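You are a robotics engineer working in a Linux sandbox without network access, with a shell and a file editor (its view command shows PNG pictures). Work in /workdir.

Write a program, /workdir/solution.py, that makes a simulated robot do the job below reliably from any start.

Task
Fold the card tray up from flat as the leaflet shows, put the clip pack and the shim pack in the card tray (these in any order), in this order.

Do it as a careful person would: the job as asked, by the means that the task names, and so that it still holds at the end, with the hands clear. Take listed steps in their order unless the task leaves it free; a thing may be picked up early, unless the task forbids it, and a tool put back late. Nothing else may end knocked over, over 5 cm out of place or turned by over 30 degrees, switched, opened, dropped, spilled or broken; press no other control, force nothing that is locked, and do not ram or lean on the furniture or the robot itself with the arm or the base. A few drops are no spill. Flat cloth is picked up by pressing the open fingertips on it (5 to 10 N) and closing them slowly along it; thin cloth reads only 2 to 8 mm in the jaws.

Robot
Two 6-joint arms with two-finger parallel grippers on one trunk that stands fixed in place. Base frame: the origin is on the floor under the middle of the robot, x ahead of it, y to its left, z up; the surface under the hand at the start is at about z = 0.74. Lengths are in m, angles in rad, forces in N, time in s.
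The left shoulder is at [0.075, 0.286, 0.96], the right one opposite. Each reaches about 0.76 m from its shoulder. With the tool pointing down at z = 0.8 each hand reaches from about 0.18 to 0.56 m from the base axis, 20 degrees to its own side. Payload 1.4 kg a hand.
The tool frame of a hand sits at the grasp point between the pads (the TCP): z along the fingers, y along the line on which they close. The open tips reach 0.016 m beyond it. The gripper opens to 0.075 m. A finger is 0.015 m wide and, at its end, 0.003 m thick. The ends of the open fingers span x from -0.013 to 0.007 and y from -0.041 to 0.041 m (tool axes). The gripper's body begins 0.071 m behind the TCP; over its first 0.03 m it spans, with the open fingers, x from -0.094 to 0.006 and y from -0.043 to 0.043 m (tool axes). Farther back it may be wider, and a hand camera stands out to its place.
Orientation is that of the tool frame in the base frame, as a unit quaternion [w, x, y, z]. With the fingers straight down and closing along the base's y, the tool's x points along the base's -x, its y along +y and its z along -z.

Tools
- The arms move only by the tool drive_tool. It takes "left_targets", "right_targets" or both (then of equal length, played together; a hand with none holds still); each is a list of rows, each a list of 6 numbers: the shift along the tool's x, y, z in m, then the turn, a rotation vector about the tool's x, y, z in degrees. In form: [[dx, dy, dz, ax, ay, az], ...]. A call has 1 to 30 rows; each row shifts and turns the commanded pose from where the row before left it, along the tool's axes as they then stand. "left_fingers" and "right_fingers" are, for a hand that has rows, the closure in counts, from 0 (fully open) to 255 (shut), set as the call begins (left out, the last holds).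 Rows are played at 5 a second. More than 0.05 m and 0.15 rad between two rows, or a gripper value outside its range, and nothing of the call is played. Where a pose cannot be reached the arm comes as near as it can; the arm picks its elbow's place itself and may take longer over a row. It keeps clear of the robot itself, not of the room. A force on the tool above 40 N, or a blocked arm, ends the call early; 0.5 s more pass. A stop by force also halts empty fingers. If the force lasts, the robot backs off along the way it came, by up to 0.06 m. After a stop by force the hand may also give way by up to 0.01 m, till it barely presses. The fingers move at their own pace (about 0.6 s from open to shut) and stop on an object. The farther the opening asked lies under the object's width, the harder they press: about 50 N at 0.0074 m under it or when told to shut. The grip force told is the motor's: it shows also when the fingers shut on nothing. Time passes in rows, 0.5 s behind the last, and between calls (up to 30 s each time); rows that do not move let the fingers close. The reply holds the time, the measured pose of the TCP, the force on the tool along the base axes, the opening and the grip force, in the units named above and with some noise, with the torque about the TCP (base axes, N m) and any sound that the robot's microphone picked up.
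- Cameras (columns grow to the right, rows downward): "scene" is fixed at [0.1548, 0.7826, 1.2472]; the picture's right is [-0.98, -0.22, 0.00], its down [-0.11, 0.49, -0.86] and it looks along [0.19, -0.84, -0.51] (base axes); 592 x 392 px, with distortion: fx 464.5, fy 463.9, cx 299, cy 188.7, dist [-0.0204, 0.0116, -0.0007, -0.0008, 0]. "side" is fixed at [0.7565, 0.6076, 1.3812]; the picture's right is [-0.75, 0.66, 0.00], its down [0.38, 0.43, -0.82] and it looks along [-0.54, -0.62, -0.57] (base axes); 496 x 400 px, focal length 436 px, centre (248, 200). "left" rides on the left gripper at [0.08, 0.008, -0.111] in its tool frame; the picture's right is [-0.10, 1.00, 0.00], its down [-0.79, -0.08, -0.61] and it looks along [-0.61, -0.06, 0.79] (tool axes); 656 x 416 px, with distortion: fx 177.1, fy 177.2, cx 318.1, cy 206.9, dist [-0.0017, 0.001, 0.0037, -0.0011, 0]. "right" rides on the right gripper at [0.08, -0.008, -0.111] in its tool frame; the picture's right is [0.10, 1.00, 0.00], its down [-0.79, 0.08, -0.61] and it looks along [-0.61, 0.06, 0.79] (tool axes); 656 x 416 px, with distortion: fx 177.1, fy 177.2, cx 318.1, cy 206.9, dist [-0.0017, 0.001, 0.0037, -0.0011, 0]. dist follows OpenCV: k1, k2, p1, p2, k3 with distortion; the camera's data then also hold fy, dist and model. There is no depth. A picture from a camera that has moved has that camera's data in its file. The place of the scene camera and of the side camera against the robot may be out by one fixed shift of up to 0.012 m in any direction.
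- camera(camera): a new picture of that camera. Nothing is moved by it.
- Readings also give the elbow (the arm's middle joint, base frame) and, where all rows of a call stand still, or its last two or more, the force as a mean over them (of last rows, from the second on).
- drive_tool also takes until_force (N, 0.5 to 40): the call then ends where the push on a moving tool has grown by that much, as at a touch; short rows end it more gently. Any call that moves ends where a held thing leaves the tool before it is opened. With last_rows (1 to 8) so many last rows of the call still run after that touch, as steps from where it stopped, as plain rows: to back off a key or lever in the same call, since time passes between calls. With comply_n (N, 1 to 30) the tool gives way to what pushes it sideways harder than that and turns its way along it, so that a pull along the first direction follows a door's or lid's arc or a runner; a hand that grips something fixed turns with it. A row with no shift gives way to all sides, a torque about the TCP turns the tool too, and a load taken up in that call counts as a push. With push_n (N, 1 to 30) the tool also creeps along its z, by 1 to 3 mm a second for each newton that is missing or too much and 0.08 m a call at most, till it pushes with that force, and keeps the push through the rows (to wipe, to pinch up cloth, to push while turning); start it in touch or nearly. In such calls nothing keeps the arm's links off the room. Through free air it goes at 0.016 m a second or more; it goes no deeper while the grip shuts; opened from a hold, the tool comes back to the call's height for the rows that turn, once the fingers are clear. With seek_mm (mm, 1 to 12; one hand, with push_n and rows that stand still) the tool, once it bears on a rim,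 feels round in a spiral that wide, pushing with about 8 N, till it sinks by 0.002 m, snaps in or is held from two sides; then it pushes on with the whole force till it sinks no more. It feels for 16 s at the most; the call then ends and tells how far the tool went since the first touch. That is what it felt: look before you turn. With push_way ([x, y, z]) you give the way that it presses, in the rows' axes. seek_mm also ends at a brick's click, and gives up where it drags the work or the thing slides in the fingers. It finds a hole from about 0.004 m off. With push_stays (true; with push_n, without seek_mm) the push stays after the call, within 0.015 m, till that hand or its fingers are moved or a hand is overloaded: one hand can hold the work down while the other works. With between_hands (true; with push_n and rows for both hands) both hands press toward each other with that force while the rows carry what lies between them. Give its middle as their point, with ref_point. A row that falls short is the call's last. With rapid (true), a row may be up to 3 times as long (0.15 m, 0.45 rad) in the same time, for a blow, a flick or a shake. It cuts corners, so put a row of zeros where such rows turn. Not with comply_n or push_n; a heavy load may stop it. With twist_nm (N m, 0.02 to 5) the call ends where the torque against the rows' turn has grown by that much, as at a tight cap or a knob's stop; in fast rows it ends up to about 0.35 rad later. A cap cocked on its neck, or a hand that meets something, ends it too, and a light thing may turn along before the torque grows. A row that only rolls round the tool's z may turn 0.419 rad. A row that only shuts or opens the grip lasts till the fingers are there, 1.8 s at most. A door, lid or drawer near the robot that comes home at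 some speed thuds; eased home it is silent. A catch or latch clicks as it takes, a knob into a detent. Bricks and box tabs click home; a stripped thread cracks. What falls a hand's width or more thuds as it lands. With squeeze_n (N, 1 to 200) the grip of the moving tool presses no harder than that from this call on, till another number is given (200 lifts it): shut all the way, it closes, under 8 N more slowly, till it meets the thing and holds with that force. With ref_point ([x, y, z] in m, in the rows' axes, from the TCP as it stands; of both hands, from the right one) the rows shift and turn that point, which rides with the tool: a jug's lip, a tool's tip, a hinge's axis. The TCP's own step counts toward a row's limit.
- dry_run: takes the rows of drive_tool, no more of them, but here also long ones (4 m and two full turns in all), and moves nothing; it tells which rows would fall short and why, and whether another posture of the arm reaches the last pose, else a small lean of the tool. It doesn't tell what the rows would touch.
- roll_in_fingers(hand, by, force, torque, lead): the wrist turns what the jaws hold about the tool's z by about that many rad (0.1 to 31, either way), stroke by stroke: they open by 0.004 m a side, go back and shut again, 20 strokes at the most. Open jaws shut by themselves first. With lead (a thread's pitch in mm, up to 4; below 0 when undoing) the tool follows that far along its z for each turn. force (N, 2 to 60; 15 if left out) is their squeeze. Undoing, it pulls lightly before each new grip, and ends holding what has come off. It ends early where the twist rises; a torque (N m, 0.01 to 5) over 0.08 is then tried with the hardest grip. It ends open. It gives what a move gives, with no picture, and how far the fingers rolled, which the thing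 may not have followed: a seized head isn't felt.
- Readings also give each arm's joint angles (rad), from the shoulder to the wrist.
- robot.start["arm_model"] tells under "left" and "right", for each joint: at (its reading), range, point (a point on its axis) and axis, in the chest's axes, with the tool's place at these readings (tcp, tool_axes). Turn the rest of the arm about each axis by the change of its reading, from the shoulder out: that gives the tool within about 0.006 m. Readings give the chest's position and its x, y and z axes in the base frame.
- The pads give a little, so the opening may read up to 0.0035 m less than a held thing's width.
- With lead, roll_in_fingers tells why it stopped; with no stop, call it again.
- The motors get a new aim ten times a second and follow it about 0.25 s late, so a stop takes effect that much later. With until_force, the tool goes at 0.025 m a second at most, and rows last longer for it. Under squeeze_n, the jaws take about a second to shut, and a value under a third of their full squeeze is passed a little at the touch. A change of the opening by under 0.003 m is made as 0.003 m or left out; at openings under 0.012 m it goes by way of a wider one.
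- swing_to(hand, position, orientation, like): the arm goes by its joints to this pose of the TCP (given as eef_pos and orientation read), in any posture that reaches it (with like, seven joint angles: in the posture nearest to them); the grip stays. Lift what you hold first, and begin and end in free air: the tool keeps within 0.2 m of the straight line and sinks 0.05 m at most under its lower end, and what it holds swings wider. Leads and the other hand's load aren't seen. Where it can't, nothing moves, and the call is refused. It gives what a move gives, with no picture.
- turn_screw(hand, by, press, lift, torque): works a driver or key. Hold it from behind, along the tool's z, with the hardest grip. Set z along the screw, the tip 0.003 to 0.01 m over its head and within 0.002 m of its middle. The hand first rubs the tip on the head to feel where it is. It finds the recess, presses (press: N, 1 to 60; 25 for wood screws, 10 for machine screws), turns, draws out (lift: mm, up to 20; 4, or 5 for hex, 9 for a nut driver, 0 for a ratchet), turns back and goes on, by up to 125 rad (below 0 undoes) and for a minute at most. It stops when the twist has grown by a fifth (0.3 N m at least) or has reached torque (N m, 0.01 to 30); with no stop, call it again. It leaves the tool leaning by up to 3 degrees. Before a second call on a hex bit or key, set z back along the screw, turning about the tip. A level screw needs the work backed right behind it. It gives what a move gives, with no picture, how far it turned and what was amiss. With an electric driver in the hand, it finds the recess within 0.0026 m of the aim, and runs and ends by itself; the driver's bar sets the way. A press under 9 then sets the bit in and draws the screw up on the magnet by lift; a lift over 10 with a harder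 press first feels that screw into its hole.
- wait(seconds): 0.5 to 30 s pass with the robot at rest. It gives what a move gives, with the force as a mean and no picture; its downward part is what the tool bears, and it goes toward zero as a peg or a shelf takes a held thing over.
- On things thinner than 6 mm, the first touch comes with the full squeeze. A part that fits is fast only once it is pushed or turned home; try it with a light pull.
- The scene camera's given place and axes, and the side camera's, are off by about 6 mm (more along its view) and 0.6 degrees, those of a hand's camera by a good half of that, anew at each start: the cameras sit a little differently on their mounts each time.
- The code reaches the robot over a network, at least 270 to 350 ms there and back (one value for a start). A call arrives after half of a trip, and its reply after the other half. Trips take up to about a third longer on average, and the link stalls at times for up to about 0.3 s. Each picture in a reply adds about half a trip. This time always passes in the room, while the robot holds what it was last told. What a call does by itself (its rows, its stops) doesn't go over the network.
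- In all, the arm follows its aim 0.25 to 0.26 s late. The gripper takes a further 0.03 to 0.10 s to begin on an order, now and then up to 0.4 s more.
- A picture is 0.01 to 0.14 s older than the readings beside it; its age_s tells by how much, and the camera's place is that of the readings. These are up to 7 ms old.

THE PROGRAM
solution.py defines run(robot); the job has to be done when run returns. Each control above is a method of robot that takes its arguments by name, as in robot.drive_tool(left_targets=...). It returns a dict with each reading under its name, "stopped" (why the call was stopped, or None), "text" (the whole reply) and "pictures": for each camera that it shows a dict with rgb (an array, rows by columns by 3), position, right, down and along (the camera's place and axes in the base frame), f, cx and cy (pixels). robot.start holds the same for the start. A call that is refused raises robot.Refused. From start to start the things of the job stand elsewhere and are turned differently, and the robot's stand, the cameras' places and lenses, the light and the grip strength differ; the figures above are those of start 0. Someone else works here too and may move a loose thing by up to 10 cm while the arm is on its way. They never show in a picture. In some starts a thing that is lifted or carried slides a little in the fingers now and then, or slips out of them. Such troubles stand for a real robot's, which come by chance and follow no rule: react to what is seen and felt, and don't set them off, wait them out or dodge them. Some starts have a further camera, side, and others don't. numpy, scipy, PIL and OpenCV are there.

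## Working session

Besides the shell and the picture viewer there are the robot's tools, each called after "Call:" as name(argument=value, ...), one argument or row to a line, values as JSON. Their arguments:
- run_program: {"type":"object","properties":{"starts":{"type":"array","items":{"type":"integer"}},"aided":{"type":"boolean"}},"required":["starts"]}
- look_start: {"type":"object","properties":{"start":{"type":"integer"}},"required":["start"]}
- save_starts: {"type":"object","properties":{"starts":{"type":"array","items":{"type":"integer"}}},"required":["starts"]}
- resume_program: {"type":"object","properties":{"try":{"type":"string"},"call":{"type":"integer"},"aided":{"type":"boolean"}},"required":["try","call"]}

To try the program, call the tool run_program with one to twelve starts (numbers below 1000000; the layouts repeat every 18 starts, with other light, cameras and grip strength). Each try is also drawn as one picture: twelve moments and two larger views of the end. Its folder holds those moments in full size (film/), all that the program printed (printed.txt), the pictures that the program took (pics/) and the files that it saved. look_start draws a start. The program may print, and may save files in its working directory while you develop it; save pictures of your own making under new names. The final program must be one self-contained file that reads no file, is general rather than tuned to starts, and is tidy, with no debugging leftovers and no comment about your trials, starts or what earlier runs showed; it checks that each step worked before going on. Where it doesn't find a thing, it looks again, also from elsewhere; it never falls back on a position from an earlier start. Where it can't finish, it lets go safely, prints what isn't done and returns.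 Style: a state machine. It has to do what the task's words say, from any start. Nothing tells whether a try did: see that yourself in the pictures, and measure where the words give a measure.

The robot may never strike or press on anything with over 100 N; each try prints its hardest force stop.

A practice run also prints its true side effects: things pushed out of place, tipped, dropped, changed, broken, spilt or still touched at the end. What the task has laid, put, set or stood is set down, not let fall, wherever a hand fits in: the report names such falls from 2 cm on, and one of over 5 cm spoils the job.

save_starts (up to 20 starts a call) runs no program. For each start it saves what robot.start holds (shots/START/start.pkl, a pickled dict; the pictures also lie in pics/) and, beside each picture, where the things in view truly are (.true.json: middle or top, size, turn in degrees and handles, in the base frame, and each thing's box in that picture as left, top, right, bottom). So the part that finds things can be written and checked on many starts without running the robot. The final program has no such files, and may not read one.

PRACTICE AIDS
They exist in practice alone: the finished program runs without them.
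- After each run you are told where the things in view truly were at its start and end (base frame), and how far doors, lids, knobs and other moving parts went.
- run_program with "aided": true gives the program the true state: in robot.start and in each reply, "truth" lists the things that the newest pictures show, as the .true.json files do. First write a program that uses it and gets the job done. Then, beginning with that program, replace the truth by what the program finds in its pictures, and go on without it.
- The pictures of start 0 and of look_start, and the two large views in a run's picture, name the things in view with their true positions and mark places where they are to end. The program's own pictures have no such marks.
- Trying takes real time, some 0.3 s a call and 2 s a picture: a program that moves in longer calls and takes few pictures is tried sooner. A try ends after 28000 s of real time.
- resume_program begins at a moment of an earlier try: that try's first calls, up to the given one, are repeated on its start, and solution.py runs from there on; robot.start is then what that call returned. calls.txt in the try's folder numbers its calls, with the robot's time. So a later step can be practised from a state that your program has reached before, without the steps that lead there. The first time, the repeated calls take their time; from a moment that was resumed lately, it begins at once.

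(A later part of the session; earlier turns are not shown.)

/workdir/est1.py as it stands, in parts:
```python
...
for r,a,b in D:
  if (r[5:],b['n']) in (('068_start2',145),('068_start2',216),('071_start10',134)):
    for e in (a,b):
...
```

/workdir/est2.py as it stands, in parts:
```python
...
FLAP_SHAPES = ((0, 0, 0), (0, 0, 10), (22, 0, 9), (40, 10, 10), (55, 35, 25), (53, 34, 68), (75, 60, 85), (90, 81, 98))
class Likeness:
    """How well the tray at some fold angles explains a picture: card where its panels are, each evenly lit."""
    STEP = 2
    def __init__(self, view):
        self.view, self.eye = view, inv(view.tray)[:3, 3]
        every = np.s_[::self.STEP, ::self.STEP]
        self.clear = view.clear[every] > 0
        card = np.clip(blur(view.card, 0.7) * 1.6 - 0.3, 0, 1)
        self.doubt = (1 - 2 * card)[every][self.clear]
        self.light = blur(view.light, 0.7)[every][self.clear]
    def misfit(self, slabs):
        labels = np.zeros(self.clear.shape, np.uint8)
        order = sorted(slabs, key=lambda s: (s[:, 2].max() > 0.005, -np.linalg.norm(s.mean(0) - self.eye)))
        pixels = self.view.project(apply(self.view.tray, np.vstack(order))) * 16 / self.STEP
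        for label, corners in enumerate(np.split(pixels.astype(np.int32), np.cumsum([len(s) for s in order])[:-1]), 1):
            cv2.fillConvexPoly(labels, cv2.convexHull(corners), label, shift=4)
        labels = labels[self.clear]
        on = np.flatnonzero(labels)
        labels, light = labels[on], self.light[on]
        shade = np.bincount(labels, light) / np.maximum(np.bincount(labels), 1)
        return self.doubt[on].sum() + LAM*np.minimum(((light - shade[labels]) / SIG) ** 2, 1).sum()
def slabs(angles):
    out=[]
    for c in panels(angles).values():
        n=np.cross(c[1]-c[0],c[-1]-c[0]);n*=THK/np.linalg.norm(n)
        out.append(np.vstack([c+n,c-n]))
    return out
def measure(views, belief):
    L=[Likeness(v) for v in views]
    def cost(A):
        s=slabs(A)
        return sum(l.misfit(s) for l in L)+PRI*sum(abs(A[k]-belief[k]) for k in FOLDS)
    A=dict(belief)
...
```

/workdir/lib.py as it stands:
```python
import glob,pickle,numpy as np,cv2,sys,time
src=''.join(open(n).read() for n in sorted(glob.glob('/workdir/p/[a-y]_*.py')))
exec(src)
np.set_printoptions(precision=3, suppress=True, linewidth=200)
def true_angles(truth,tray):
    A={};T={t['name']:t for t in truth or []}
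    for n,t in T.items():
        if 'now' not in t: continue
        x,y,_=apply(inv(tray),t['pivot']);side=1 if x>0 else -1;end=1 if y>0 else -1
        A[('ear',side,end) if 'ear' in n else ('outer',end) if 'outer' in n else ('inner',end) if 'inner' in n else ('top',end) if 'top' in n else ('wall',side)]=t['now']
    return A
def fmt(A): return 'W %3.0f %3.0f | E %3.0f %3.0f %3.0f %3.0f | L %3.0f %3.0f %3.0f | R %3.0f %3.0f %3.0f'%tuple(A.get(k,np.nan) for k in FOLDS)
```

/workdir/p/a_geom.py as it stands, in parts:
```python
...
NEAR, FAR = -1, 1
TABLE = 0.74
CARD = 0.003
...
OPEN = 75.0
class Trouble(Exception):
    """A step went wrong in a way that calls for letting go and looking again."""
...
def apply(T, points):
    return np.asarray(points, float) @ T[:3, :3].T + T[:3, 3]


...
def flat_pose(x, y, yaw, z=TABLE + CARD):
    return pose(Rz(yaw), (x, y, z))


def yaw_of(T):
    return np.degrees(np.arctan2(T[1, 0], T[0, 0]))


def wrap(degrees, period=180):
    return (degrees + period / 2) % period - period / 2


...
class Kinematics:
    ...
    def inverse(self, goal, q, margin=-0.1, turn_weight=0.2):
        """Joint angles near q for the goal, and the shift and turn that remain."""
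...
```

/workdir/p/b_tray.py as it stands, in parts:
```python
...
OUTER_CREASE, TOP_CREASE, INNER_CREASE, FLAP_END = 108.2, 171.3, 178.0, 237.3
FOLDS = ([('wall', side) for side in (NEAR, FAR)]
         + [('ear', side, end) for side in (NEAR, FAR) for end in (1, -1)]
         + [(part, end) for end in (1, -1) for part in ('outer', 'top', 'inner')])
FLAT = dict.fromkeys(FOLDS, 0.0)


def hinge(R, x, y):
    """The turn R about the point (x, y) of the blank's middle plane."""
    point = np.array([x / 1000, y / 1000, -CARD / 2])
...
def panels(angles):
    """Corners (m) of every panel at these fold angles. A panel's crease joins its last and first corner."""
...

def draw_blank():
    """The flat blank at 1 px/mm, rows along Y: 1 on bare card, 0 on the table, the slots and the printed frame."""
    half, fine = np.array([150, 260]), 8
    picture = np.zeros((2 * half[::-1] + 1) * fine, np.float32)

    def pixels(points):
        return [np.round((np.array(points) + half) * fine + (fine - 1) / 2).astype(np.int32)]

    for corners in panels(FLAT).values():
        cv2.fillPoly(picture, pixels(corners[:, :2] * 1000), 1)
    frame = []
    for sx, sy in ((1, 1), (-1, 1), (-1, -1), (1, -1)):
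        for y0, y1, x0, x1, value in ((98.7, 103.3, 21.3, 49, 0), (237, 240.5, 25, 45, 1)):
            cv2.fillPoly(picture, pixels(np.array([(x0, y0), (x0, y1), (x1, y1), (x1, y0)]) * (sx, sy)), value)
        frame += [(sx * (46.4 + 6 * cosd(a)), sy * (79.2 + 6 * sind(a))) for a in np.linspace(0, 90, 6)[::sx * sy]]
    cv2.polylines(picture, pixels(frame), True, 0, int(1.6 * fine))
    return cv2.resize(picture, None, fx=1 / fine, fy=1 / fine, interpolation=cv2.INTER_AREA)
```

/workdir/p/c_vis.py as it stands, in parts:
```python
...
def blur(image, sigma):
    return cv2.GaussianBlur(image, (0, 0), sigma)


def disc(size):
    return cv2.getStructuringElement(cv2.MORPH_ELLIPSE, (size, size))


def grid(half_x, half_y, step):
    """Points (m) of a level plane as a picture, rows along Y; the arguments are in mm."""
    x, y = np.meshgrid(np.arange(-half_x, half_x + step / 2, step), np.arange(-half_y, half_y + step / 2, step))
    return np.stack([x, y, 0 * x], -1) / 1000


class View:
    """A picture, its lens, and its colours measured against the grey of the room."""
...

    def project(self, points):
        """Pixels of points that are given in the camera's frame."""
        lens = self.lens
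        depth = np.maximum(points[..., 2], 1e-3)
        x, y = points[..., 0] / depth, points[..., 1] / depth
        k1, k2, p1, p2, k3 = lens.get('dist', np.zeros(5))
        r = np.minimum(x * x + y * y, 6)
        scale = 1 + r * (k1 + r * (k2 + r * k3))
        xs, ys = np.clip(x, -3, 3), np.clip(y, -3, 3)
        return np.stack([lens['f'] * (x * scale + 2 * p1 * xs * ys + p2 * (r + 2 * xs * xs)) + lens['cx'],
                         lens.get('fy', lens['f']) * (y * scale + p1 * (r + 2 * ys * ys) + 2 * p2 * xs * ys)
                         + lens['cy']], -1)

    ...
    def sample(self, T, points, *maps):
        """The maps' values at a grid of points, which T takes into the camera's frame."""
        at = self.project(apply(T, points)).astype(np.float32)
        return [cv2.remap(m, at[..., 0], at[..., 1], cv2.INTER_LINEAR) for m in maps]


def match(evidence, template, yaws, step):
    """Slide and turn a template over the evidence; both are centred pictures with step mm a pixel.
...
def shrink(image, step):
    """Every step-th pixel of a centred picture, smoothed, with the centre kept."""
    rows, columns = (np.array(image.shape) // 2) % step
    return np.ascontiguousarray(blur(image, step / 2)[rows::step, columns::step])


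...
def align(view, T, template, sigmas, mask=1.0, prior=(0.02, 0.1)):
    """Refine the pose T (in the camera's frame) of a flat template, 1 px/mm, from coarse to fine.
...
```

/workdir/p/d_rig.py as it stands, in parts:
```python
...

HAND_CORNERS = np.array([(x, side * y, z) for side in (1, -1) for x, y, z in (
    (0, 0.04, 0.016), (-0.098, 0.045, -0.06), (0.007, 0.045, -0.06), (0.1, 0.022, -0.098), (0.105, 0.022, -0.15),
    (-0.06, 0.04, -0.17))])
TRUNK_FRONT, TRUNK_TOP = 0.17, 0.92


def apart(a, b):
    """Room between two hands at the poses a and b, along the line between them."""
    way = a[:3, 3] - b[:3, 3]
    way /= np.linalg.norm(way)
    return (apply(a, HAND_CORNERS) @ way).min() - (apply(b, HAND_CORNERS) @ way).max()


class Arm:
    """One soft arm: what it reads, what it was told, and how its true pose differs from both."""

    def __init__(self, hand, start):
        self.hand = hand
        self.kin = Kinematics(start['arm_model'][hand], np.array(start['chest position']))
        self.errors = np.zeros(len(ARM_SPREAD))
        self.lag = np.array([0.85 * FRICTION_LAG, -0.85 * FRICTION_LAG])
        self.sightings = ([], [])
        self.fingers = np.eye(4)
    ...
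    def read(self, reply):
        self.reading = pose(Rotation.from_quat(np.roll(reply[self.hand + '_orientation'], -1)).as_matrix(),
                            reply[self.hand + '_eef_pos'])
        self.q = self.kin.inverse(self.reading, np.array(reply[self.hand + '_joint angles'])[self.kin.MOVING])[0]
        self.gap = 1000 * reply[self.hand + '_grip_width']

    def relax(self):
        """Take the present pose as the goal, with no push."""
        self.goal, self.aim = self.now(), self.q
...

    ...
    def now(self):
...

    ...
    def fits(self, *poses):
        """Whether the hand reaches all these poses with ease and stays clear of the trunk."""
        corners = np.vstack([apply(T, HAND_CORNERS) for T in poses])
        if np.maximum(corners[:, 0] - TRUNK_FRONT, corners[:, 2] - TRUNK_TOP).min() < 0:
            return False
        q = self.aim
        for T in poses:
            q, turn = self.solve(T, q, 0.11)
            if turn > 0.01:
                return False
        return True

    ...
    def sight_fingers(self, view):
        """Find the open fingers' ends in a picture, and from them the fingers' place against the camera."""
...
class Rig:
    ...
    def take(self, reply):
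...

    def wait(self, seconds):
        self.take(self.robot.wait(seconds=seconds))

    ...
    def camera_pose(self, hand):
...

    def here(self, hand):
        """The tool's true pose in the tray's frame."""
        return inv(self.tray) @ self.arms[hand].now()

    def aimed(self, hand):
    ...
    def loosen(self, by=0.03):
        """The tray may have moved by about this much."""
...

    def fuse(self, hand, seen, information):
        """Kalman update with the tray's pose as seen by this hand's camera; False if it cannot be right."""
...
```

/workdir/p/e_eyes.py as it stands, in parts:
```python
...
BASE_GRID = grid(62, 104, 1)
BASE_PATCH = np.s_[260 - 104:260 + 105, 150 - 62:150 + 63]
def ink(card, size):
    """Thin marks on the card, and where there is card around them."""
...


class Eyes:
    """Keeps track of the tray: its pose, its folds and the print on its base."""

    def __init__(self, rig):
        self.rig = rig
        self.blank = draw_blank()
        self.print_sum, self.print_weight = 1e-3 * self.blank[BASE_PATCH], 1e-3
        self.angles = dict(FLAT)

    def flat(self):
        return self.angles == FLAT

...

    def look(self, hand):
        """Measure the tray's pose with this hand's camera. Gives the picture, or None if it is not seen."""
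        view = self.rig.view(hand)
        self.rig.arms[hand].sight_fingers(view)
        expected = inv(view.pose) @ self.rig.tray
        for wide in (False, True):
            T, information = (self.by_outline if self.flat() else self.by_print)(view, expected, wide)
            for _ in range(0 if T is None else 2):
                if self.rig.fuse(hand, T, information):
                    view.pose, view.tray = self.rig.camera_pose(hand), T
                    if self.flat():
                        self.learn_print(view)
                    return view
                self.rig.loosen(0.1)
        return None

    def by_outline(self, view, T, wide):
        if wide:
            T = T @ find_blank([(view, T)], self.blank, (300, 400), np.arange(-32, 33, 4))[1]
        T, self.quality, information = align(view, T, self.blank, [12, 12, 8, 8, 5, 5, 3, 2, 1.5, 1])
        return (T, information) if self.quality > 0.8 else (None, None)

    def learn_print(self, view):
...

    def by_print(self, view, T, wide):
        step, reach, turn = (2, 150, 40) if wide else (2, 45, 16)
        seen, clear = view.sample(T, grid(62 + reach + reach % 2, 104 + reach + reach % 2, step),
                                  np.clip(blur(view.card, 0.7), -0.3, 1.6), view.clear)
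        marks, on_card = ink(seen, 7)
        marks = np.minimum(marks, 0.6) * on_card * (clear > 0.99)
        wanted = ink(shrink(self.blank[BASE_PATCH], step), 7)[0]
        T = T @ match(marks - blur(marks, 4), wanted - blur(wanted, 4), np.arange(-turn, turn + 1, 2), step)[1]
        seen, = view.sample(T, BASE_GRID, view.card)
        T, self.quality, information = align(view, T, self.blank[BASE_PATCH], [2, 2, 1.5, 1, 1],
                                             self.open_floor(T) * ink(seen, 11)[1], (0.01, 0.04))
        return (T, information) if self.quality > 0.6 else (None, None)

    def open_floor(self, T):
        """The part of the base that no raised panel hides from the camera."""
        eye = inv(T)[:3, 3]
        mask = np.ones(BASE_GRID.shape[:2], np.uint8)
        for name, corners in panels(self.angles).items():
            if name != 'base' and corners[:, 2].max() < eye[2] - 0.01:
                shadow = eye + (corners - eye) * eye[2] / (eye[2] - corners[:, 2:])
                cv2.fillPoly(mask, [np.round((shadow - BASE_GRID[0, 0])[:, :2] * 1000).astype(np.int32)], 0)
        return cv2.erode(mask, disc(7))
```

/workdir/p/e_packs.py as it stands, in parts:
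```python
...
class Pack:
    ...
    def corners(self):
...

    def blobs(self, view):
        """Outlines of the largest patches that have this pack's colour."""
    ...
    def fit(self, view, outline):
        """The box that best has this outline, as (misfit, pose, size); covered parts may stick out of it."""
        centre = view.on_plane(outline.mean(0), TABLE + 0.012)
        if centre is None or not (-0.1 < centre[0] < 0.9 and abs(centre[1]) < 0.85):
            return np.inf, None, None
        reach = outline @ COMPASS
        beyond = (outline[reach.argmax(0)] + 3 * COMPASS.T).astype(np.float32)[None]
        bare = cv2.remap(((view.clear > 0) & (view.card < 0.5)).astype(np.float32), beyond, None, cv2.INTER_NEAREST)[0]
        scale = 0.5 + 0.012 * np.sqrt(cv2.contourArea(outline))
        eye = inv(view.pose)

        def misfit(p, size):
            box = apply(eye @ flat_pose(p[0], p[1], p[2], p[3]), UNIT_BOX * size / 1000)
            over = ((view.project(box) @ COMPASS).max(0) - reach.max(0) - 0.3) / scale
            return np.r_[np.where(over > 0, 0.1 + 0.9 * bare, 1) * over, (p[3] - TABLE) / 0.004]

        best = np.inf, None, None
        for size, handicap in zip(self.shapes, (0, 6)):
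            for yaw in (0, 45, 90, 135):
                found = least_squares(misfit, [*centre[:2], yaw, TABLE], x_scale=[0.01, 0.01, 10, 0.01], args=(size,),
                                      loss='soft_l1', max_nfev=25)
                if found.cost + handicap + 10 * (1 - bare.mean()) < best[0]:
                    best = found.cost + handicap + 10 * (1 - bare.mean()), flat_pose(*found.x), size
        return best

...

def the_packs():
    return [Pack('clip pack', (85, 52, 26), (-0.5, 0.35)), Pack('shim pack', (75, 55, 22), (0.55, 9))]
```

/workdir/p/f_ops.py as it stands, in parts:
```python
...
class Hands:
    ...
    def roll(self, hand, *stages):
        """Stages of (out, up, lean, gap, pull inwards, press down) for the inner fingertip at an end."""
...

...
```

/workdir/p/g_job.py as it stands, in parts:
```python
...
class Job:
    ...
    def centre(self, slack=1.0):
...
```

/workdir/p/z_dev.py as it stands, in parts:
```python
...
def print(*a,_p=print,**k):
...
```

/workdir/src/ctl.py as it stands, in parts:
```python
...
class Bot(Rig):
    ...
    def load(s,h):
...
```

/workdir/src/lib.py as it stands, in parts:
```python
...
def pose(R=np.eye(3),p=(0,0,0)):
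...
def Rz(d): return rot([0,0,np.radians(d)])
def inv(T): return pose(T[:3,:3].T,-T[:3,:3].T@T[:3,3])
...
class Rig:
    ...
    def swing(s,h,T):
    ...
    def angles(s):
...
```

```bash
cd /workdir && cp -r p /tmp/p_071 && python3 - <<'E'
s=open('p/d_rig.py').read()
a=s.index("HAND_CORNERS =");b=s.index("def apart")
s=s[:a]+'''HAND_CORNERS = np.array([(x, side * y, z) for side in (1, -1) for x, y, z in (
    (0, 0.04, 0.016), (-0.098, 0.045, -0.06), (0.007, 0.045, -0.06), (0.1, 0.022, -0.098), (0.105, 0.022, -0.15),
    (-0.06, 0.04, -0.17))])
TRUNK = np.array([[-0.1, -0.455, 0.7], [0.174, 0.455, 0.875]])


def hand_points(gap=OPEN):
    """Points along the edges of a hand whose jaws stand gap mm apart, in the tool's frame."""
    edges = [((-98, 45, -72), (7, 45, -72)), ((7, 22, -98), (105, 22, -98)), ((-60, 40, -170), (30, 40, -170))]
    for bulge in (0, 1):
        tip, waist, root = (gap / 2 + bulge * thickness for thickness in (3, 11, 20))
        edges += [((6, tip, 16), (7, root, -58)), ((0, tip, 16), (-40, waist, -19)),
                  ((-40, waist, -19), (-98, root, -50))]
    points = np.vstack([np.linspace(a, b, 11) for a, b in edges]) / 1000
    return np.vstack([points, points * (1, -1, 1)])


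def inside(points, low, high):
    return ((points > low) & (points < high)).all(-1)


'''+s[b:]
s=s.replace('''        corners = np.vstack([apply(T, HAND_CORNERS) for T in poses])
        if np.maximum(corners[:, 0] - TRUNK_FRONT, corners[:, 2] - TRUNK_TOP).min() < 0:
            return False
''','''        if any(inside(apply(T, hand_points(50)), *TRUNK).any() for T in poses):
            return False
''')
s=s.replace('''    def wait(self, seconds):''','''    def swing(self, hand, T):
        """Go to a pose by the joints, after which the arm's commanded pose is known again."""
        arm = self.arms[hand]
        quaternion = np.roll(Rotation.from_matrix(T[:3, :3]).as_quat(), 1)
        like = np.insert(arm.kin.inverse(T, arm.kin.zero)[0], 2, 0)
        try:
            reply = self.take(self.robot.swing_to(hand=hand, position=T[:3, 3].tolist(),
                                                  orientation=quaternion.tolist(), like=like.tolist()))
        except self.robot.Refused as refusal:
            raise Trouble(str(refusal))
        arm.command = arm.reading if reply['stopped'] else T
        arm.relax()

    def wait(self, seconds):''')
s=s.replace('''    def here(self, hand):
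        """The tool's true pose in the tray's frame."""
        return inv(self.tray) @ self.arms[hand].now()
''','''    def here(self, hand):
        """The tool's true pose in the tray's frame."""
        return inv(self.tray) @ self.arms[hand].now()
''')
open('p/d_rig.py','w').write(s)

s=open('p/e_packs.py').read()
s=s.replace("(p[3] - TABLE) / 0.004]","np.full(4, (p[3] - TABLE) / 0.004)]")
a=s.index("        best = np.inf, None, None");b=s.index("def the_packs")
s=s[:a]+'''        fits = [(least_squares(misfit, [*centre[:2], yaw, TABLE], x_scale=[0.01, 0.01, 10, 0.01], args=(size,),
                               loss='soft_l1', max_nfev=20), size)
                for size in self.shapes for yaw in (0, 60, 120)]
        found, size = min(fits, key=lambda fit: fit[0].cost + fit[1][2] / 4)
        doubt = 15 * (1 - bare.mean()) + 20 * np.linalg.norm(centre - view.pose[:3, 3])
        return found.cost + doubt, flat_pose(*found.x), size

    def find(self, views):
        """Take the pack's pose from the picture that shows it best; False if none does."""
        fits = [self.fit(view, outline) for view in views for outline in self.blobs(view)]
        self.misfit, found, size = min(fits, key=lambda fit: fit[0], default=(np.inf, None, None))
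        if self.misfit > 50:
            return False
        if self.pose is not None and abs(wrap(yaw_of(found) - yaw_of(self.pose), 360)) > 90:
            found = found @ pose(Rz(180))
        self.pose, self.size = found, size
        return True


'''+s[b:]+'''class Bench:
    """A map of the free bench top: how far each place lies from an edge that most pictures show."""
    FRAME, HALF, STEP = flat_pose(0.35, 0, 0, TABLE), (400, 750), 5

    def __init__(self, views):
        points = grid(*self.HALF, self.STEP)
        rough, known = 0, 0
        for view in views:
            light = blur(view.light, 1.2)
            slope = np.hypot(*np.gradient(light))
            lying = (blur(view.card, 1) > 0.4) | (blur(view.greenish, 1) > 0.15)
            lying = cv2.dilate(cv2.morphologyEx(lying.astype(np.uint8), cv2.MORPH_CLOSE, disc(25)), disc(13))
            edges = cv2.dilate(((slope > 0.018) & (lying == 0) & (view.clear > 0)).astype(np.float32), disc(3))
            edges, clear = view.sample(inv(view.pose) @ self.FRAME, points, edges, view.clear)
            near = np.linalg.norm(apply(self.FRAME, points) - view.pose[:3, 3], axis=-1) < 0.55
            clear = (clear > 0.99) & near
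            rough, known = rough + clear * cv2.dilate(edges, disc(5)), known + clear
        self.room = self.STEP * cv2.distanceTransform((rough < 0.45 * known).astype(np.uint8), cv2.DIST_L2, 3)

    def room_at(self, points):
        cells = np.round((1000 * apply(inv(self.FRAME), points)[..., :2] + self.HALF) / self.STEP).astype(int)
        return self.room[tuple(np.clip(cells[..., ::-1], 0, np.array(self.room.shape) - 1).T)]

    def leads(self, start, end):
        """Whether the bench goes on from the place start to the place end, and has room for a pack there."""
        way = np.linspace(start, end, 60)
        return self.room_at(end) > 45 and self.room_at(way[np.linalg.norm(way - start, axis=1) > 0.06]).all()


'''
open('p/e_packs.py','w').write(s)
E
cat > tb1.py <<'E'
from lib import *
ims=[]
for r in ('061_start1','061_start5','068_start0','068_start13','071_start2','071_start8','071_start9','071_start10'):
    d=pickle.load(open(f'runs/{r}/log.pkl','rb'));V=[]
    for e in [e for e in d['log'] if e['kind']=='cam' and e.get('seen') is not None][:6]:
        v=View(e['c']);v.pose=e['tray']@inv(e['after']);V.append(v)
    B=Bench(V);P=grid(*B.HALF,B.STEP);acc=0;w=1e-6
    for v in V:
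        im,c=v.sample(inv(v.pose)@B.FRAME,P,v.lens['rgb'][...,::-1].astype(np.float32),v.clear);c=(c/np.linalg.norm(apply(B.FRAME,P)-v.pose[:3,3],axis=-1)**4)[...,None];acc=acc+im*c;w=w+c
    im=(acc/w).astype(np.uint8);im[B.room==0,2]=255;im[B.room>45,0]//=2
    im=cv2.resize(np.ascontiguousarray(im.transpose(1,0,2)[::-1,::-1]),None,fx=1.6,fy=1.6);cv2.putText(im,r,(3,15),0,.5,(0,0,0),1);ims.append(im)
cv2.imwrite('v/a.png',np.vstack([np.hstack(ims[i:i+4]) for i in(0,4)]))
E
python3 tb1.py
```

```text
(no output)
```

View /workdir/v/a.png

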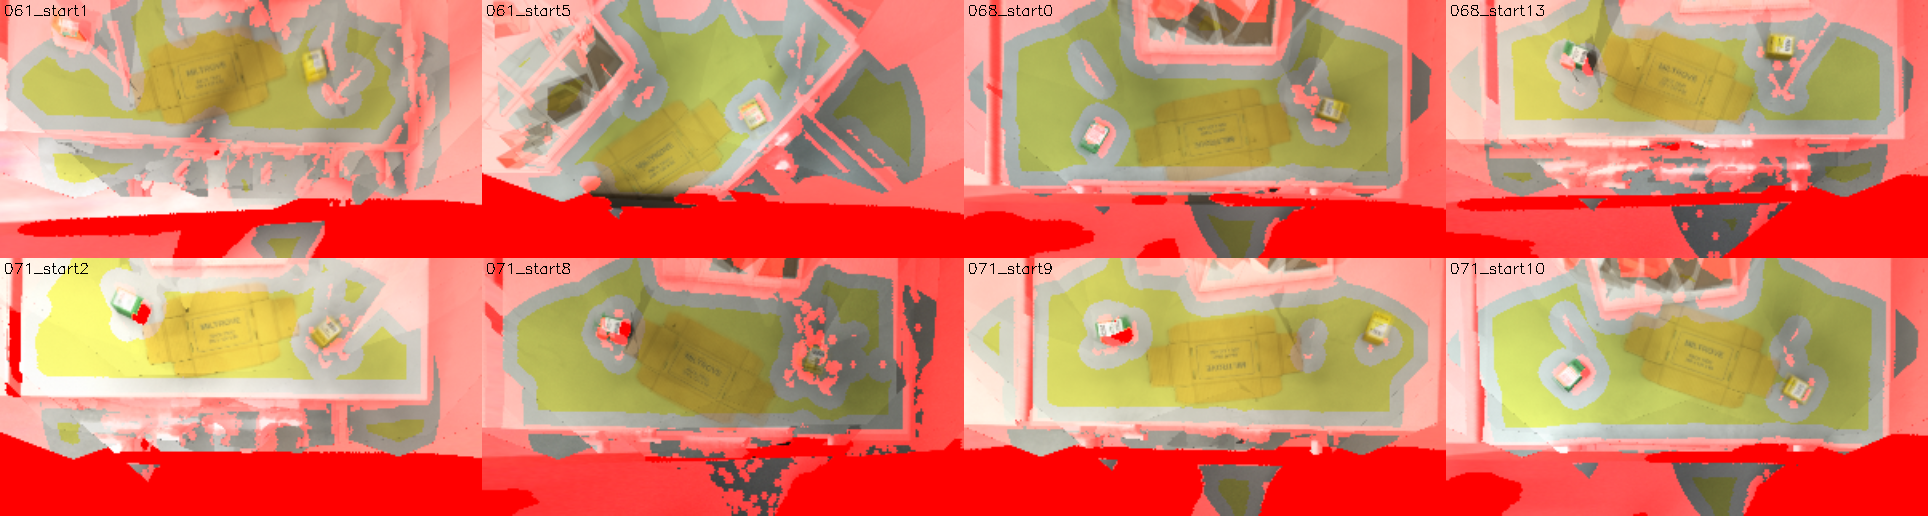

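```bash
cd /workdir && python3 - <<'E'
s=open('p/e_packs.py').read()
a=s.index("            light = blur(view.light, 1.2)");b=s.index("        self.room = ")
s=s[:a]+'''            lying = (blur(view.card, 1) > 0.4) | (blur(view.greenish, 1) > 0.15)
            lying = cv2.dilate(cv2.morphologyEx(lying.astype(np.uint8), cv2.MORPH_CLOSE, disc(35)), disc(17))
            clear = cv2.erode(np.maximum(view.clear, lying), disc(9))
            edges = (np.hypot(*np.gradient(blur(view.light, 2))) > 0.012) * (lying == 0) * clear
            edges, clear = view.sample(inv(view.pose) @ self.FRAME, points, edges, clear)
            distance = np.linalg.norm(apply(self.FRAME, points) - view.pose[:3, 3], axis=-1)
            weight = (clear > 0.99) * np.clip((0.7 - distance) / 0.3, 0, 1)
            rough, known = rough + weight * cv2.dilate(edges, disc(5)), known + weight
'''+s[b:]
s=s.replace("(rough < 0.45 * known)","(rough < 0.45 * known - 0.1)")
open('p/e_packs.py','w').write(s)
E
python3 tb1.py
```

```text
(no output)
```

View /workdir/v/a.png

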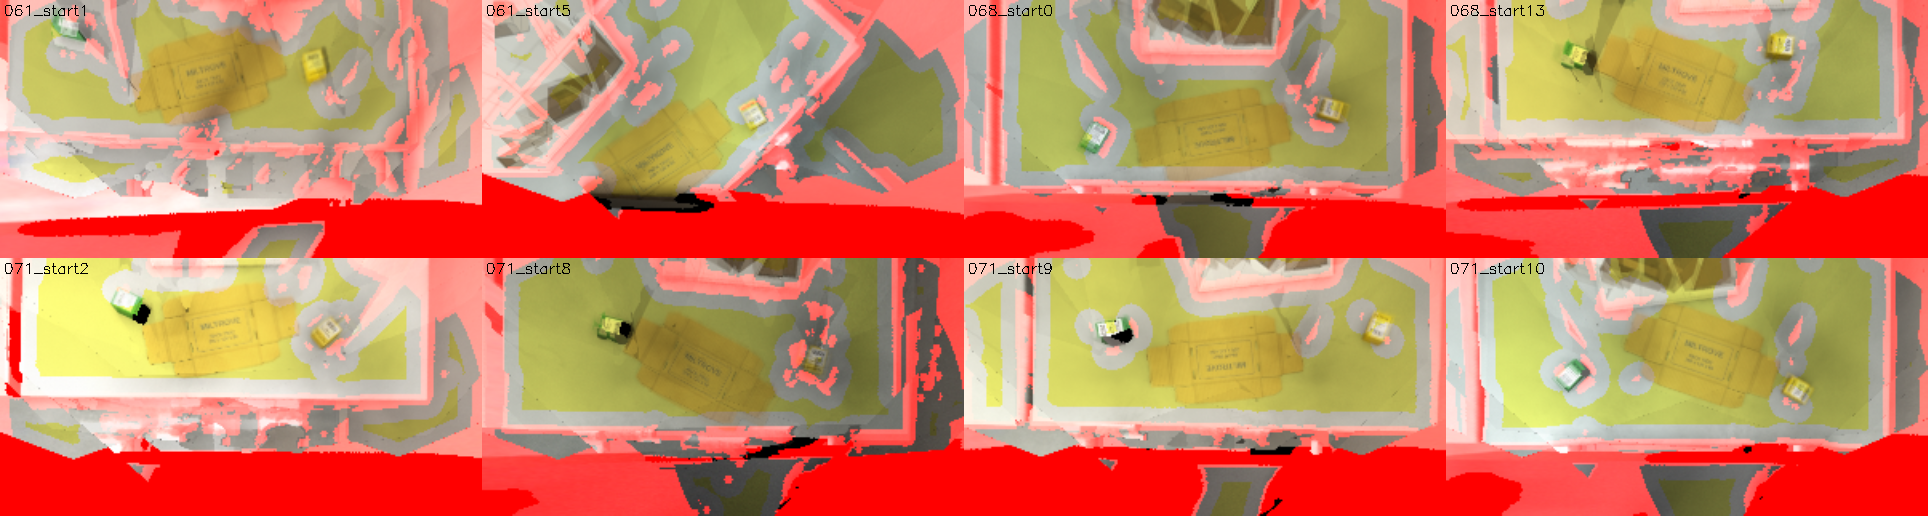

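```bash
cd /workdir && python3 - <<'E'
s=open('p/e_packs.py').read()
s=s.replace("clear = cv2.erode(np.maximum(view.clear, lying), disc(9))","clear = cv2.erode(np.maximum(view.clear, lying), disc(21))")
a=s.index("        self.room = ");b=s.index("    def room_at")
s=s[:a]+'''        _, labels, stats, _ = cv2.connectedComponentsWithStats((rough > 0.45 * known - 0.1).astype(np.uint8))
        free = (labels == 0) | (stats[labels, cv2.CC_STAT_AREA] < 400)
        self.room = self.STEP * cv2.distanceTransform(free.astype(np.uint8), cv2.DIST_L2, 3)

'''+s[b:]
open('p/e_packs.py','w').write(s)
E
python3 tb1.py
```

```text
(no output)
```

View /workdir/v/a.png

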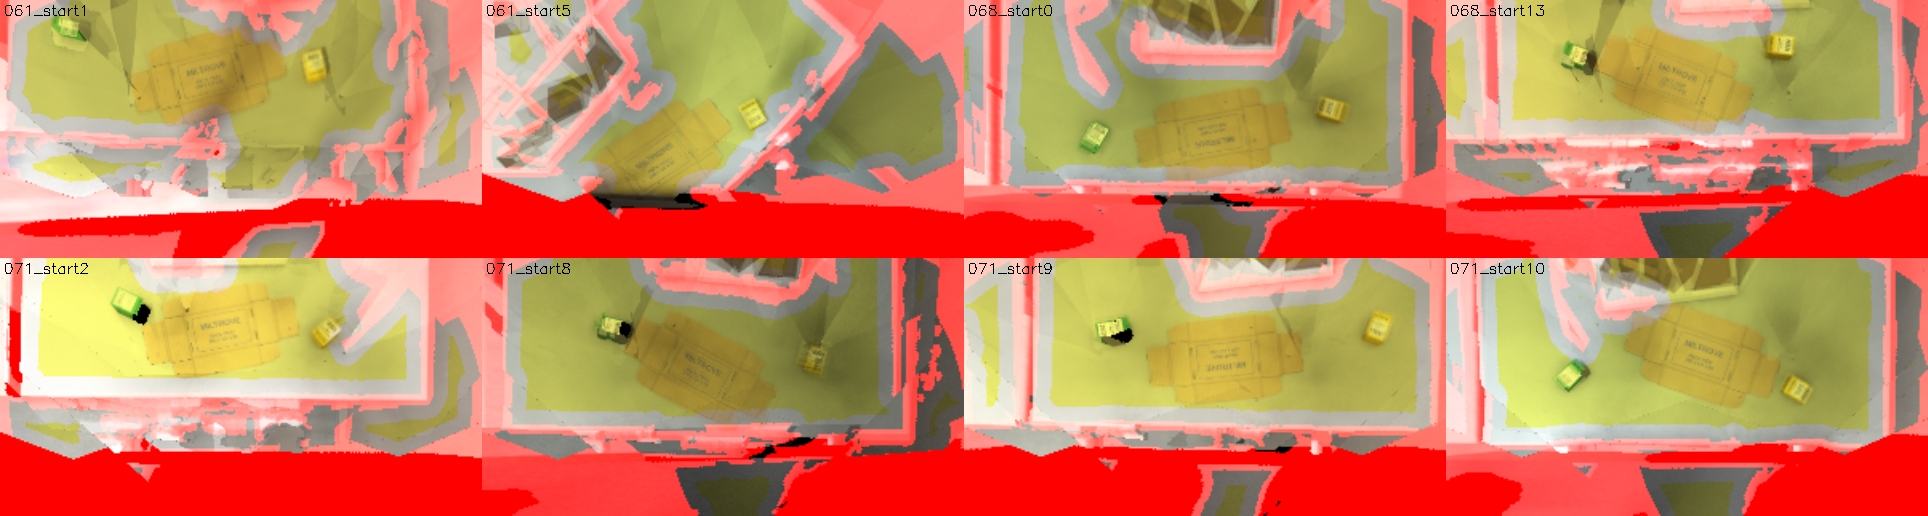

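```bash
cd /workdir && python3 - <<'E'
s=open('p/e_packs.py').read()
a=s.index("            lying = (blur(view.card, 1)");b=s.index("            edges = (np.hypot")
s=s[:a]+'''            lying = cv2.dilate(np.maximum(view.coloured(), blur(view.card, 1) > 0.4), disc(13))
            clear = cv2.erode(np.maximum(view.clear, lying), disc(15))
'''+s[b:]
s=s.replace("cv2.CC_STAT_AREA] < 400","cv2.CC_STAT_AREA] < 250")
open('p/e_packs.py','w').write(s)

s=open('p/c_vis.py').read()
s=s.replace('''    def project(self, points):''','''    def coloured(self):
        """A mask over everything green or yellow, with the labels on it."""
        mask = cv2.morphologyEx((blur(self.greenish, 1) > 0.18).astype(np.uint8), cv2.MORPH_OPEN, np.ones((2, 2)))
        for outline in cv2.findContours(mask, cv2.RETR_EXTERNAL, cv2.CHAIN_APPROX_SIMPLE)[0]:
            cv2.fillConvexPoly(mask, cv2.convexHull(outline), 1)
        return mask

    def project(self, points):''')
open('p/c_vis.py','w').write(s)

s=open('p/b_tray.py').read()
s=s.replace('''def draw_blank():''','''def slabs(angles):
    """The panels with the card's thickness."""
    out = []
    for corners in panels(angles).values():
        normal = np.cross(corners[1] - corners[0], corners[-1] - corners[0])
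        normal *= CARD / 3 / np.linalg.norm(normal)
        out.append(np.vstack([corners + normal, corners - normal]))
    return out


def draw_blank():''')
s=s.replace('''FLAT = dict.fromkeys(FOLDS, 0.0)
''','''FLAT = dict.fromkeys(FOLDS, 0.0)
FLAP = ('outer', 'top', 'inner')
LOCKED = (90, 81, 98)
FLAP_SHAPES = ((0, 0, 0), (0, 0, 10), (22, 0, 9), (40, 10, 10), (55, 35, 25), (52, 34, 68), (75, 60, 85), LOCKED)
''')
s=s.replace("for part in ('outer', 'top', 'inner')])\nFLAT","for part in FLAP])\nFLAT").replace("FLAP = ('outer', 'top', 'inner')\nLOCKED","LOCKED").replace("FOLDS = ([","FLAP = ('outer', 'top', 'inner')\nFOLDS = ([")
open('p/b_tray.py','w').write(s)

s=open('p/e_eyes.py').read()
s=s.replace('''class Eyes:''','''class Likeness:
    """How badly a model of the tray explains a picture, which should show its panels as evenly lit card."""

    def __init__(self, view, step=2):
        self.view, self.step = view, step
        every = np.s_[::step, ::step]
        self.used = ((view.clear > 0) & (view.coloured() == 0))[every]
        self.doubt = (1 - 2 * np.clip(1.6 * blur(view.card, 0.35 * step) - 0.3, 0, 1))[every][self.used]
        self.light = blur(view.light, 0.35 * step)[every][self.used]

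    def misfit(self, parts, T):
        """parts are the slabs of the tray, T is its pose in the camera's frame."""
        eye = inv(T)[:3, 3]
        parts = sorted(parts, key=lambda part: (part[:, 2].max() > 0.005, -np.linalg.norm(part.mean(0) - eye)))
        pixels = (self.view.project(apply(T, np.vstack(parts))) * 16 / self.step).astype(np.int32)
        labels = np.zeros(self.used.shape, np.uint8)
        for label, corners in enumerate(np.split(pixels, np.cumsum([len(part) for part in parts])[:-1]), 1):
            cv2.fillConvexPoly(labels, cv2.convexHull(corners), label, shift=4)
        labels = labels[self.used]
        covered = np.flatnonzero(labels)
        labels, light = labels[covered], self.light[covered]
        shade = np.bincount(labels, light) / np.maximum(np.bincount(labels), 1)
        self.agreement = -self.doubt[covered].sum() / max(len(covered), 50)
        return self.doubt[covered].sum() + 0.7 * np.minimum(4 * (light - shade[labels]) ** 2, 1).sum()


class Eyes:''')
a=s.index("    def look(self, hand):");b=s.index("    def by_outline")
s=s[:a]+'''    def look(self, hand):
        """Measure the tray's pose with this hand's camera. Gives the picture, or None if it is not seen."""
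        view = self.last = self.rig.view(hand)
        self.rig.arms[hand].sight_fingers(view)
        expected = inv(view.pose) @ self.rig.tray
        for wide in (False, True):
            T, information = (self.by_outline if self.flat() else self.by_print)(view, expected, wide)
            for _ in range(0 if T is None else 2):
                if self.rig.fuse(hand, T, information):
                    view.pose, view.tray = self.rig.camera_pose(hand), T
                    if self.flat():
                        self.learn_print(view)
                    return view
                self.rig.loosen(0.1)
        return None

'''+s[b:]
a=s.index("    def by_print");b=s.index("    def open_floor")
s=s[:a]+'''    def by_shape(self, view, T):
        """Slide and turn the model of the folded tray to where it suits the picture; None if nowhere."""
        parts, coarse, fine = slabs(self.angles), Likeness(view, 4), Likeness(view)

        def misfit(p, likeness):
            return likeness.misfit(parts, T @ flat_pose(p[0] / 1000, p[1] / 1000, p[2], 0))

        tries = sorted(itertools.product(range(-120, 121, 30), range(-120, 121, 30), range(-45, 46, 15)),
                       key=lambda p: misfit(p, coarse))
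        best = min((minimize(misfit, p, args=(fine,), method='Nelder-Mead',
                             options=dict(initial_simplex=p + np.eye(4, 3) * (12, 12, 6), xatol=0.5, fatol=3))
                    for p in tries[:3] + [(0, 0, 0)]), key=lambda found: found.fun)
        misfit(best.x, fine)
        self.quality = fine.agreement
        return T @ flat_pose(*best.x / (1000, 1000, 1), 0) if fine.agreement > 0.6 else None

    def by_print(self, view, T, wide):
        if wide:
            T = self.by_shape(view, T)
            if T is None:
                return None, None
        rough, step = T, 2
        seen, clear = view.sample(T, grid(62 + 40, 104 + 40, step), np.clip(blur(view.card, 0.7), -0.3, 1.6), view.clear)
        marks, on_card = ink(seen, 7)
        marks = np.minimum(marks, 0.6) * on_card * (clear > 0.99)
        wanted = ink(shrink(self.blank[BASE_PATCH], step), 7)[0]
        T = T @ match(marks - blur(marks, 4), wanted - blur(wanted, 4), np.arange(-16, 17, 2), step)[1]
        seen, clear = view.sample(T, BASE_GRID, view.card, view.clear * (1 - view.coloured()))
        mask = self.open_floor(T) * ink(seen, 11)[1] * (clear > 0.99)
        T, self.quality, information = align(view, T, self.blank[BASE_PATCH], [2, 2, 1.5, 1, 1], mask, (0.01, 0.04))
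        self.area = mask.mean()
        if self.quality > 0.7 and mask.mean() > 0.12:
            return T, information
        if wide and self.loaded:
            return rough, np.diag(np.array([0.006, 0.006, 0.05, 0.2, 0.2, 0.04]) ** -2)
        return None, None

'''+s[b:]+'''    def measure(self, views, keys=FOLDS):
        """Fit the folds' angles to pictures in which the tray's pose is known."""
        likenesses, belief = [Likeness(view) for view in views], dict(self.angles)

        def misfit(angles):
            parts = slabs(angles)
            return (sum(likeness.misfit(parts, likeness.view.tray) for likeness in likenesses)
                    + 0.05 * sum(abs(angles[key] - belief[key]) for key in FOLDS))

        def choose(keys, options):
            trials = [{**self.angles, **dict(zip(keys, option))} for option in options]
            self.angles.update(min([self.angles] + trials, key=misfit))

        for side in (NEAR, FAR):
            choose([('wall', side), ('ear', side, 1), ('ear', side, -1)],
                   [(wall, 0, 0) for wall in range(0, 97, 6)]
                   + list(itertools.product(range(66, 97, 8), (0, 40, 78), (0, 40, 78))))
        for end in (1, -1):
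            choose([(part, end) for part in FLAP], FLAP_SHAPES)
        for step in (8, 4, 2, 1):
            for key in FOLDS:
                choose([key], [(max(0, self.angles[key] + change),) for change in (-step, step)])


'''
s=s.replace("        self.angles = dict(FLAT)\n","        self.angles = dict(FLAT)\n        self.loaded = False\n",1)
s=s.replace("    def measure(self, views, keys=FOLDS):","    def measure(self, views):")
s=s.replace("        return cv2.erode(mask, disc(7))\n\n\n    def measure","        return cv2.erode(mask, disc(7))\n\n    def measure")
s=s.replace("        return self.angles == FLAT","        return max(self.angles.values()) < 4")
open('p/e_eyes.py','w').write(s)
E
cat > est3.py <<'E'
from lib import *
D=pickle.load(open(sys.argv[1],'rb'));E=[];t0=time.time();sel=eval(sys.argv[2]) if len(sys.argv)>2 else None;k=0
for r,*es in D:
    V=[]
    for e in (es if sel is None else [es[i] for i in sel]):
        v=View(e['c']);v.tray=e['seen'];V.append(v)
    ey=Eyes.__new__(Eyes);ey.angles=dict(FLAT);ey.measure(V);A=ey.angles;b=es[-1];e=np.array([A[k]-b['A'][k] for k in FOLDS]);E.append(e)
    lock=[i for i,k in enumerate(FOLDS) if k[0] in('ear','inner','top') and b['A']['outer',k[-1]]>85];e[lock]=0
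    if np.abs(e[:2]).max()>5 or np.abs(e).max()>14:
        k+=1
        if k<9: print(r[5:],b['n'],'\n  T',fmt(b['A']),'\n  M',fmt(A))
E=np.array(E);print(k,len(E),'med',np.median(E,0).round(1));print('max',np.abs(E).max(0).round(0),(time.time()-t0)/len(D))
E
python3 est3.py /tmp/ds1.pkl | tail -14; python3 tb1.py
```

```text
068_start13 145 
  T W  82   0 | E  -4  -4   0   0 | L   0   0  -0 | R   0   0  -0 
  M W  91   0 | E   0   0   0   0 | L   0   0   0 | R   0   0   0
068_start13 178 
  T W  82   8 | E  -4  -4   0   0 | L   0   0  -0 | R   0   0  -0 
  M W  92   6 | E   0   0   0   0 | L   0   0   0 | R   0   0   0
068_start13 200 
  T W  82  27 | E  -4  -4   0   0 | L   0   0  -0 | R   0   0  -0 
  M W  92  25 | E   0   0   0   0 | L   0   0   0 | R   0   0   0
068_start13 231 
  T W  82  83 | E  -4  -4  -4  -4 | L   0   0  -0 | R   0   0  -0 
  M W  91  84 | E   0   0   0   0 | L   0   0   0 | R   0   0   0
38 79 med [ 1.5  0.   1.   0.9  0.   0.   0.  -0.1  0.   0.  -0.1  0. ]
max [12.  3. 74.  5. 34.  6.  9. 35. 25.  2.  1.  1.] 0.8419066290312176
```

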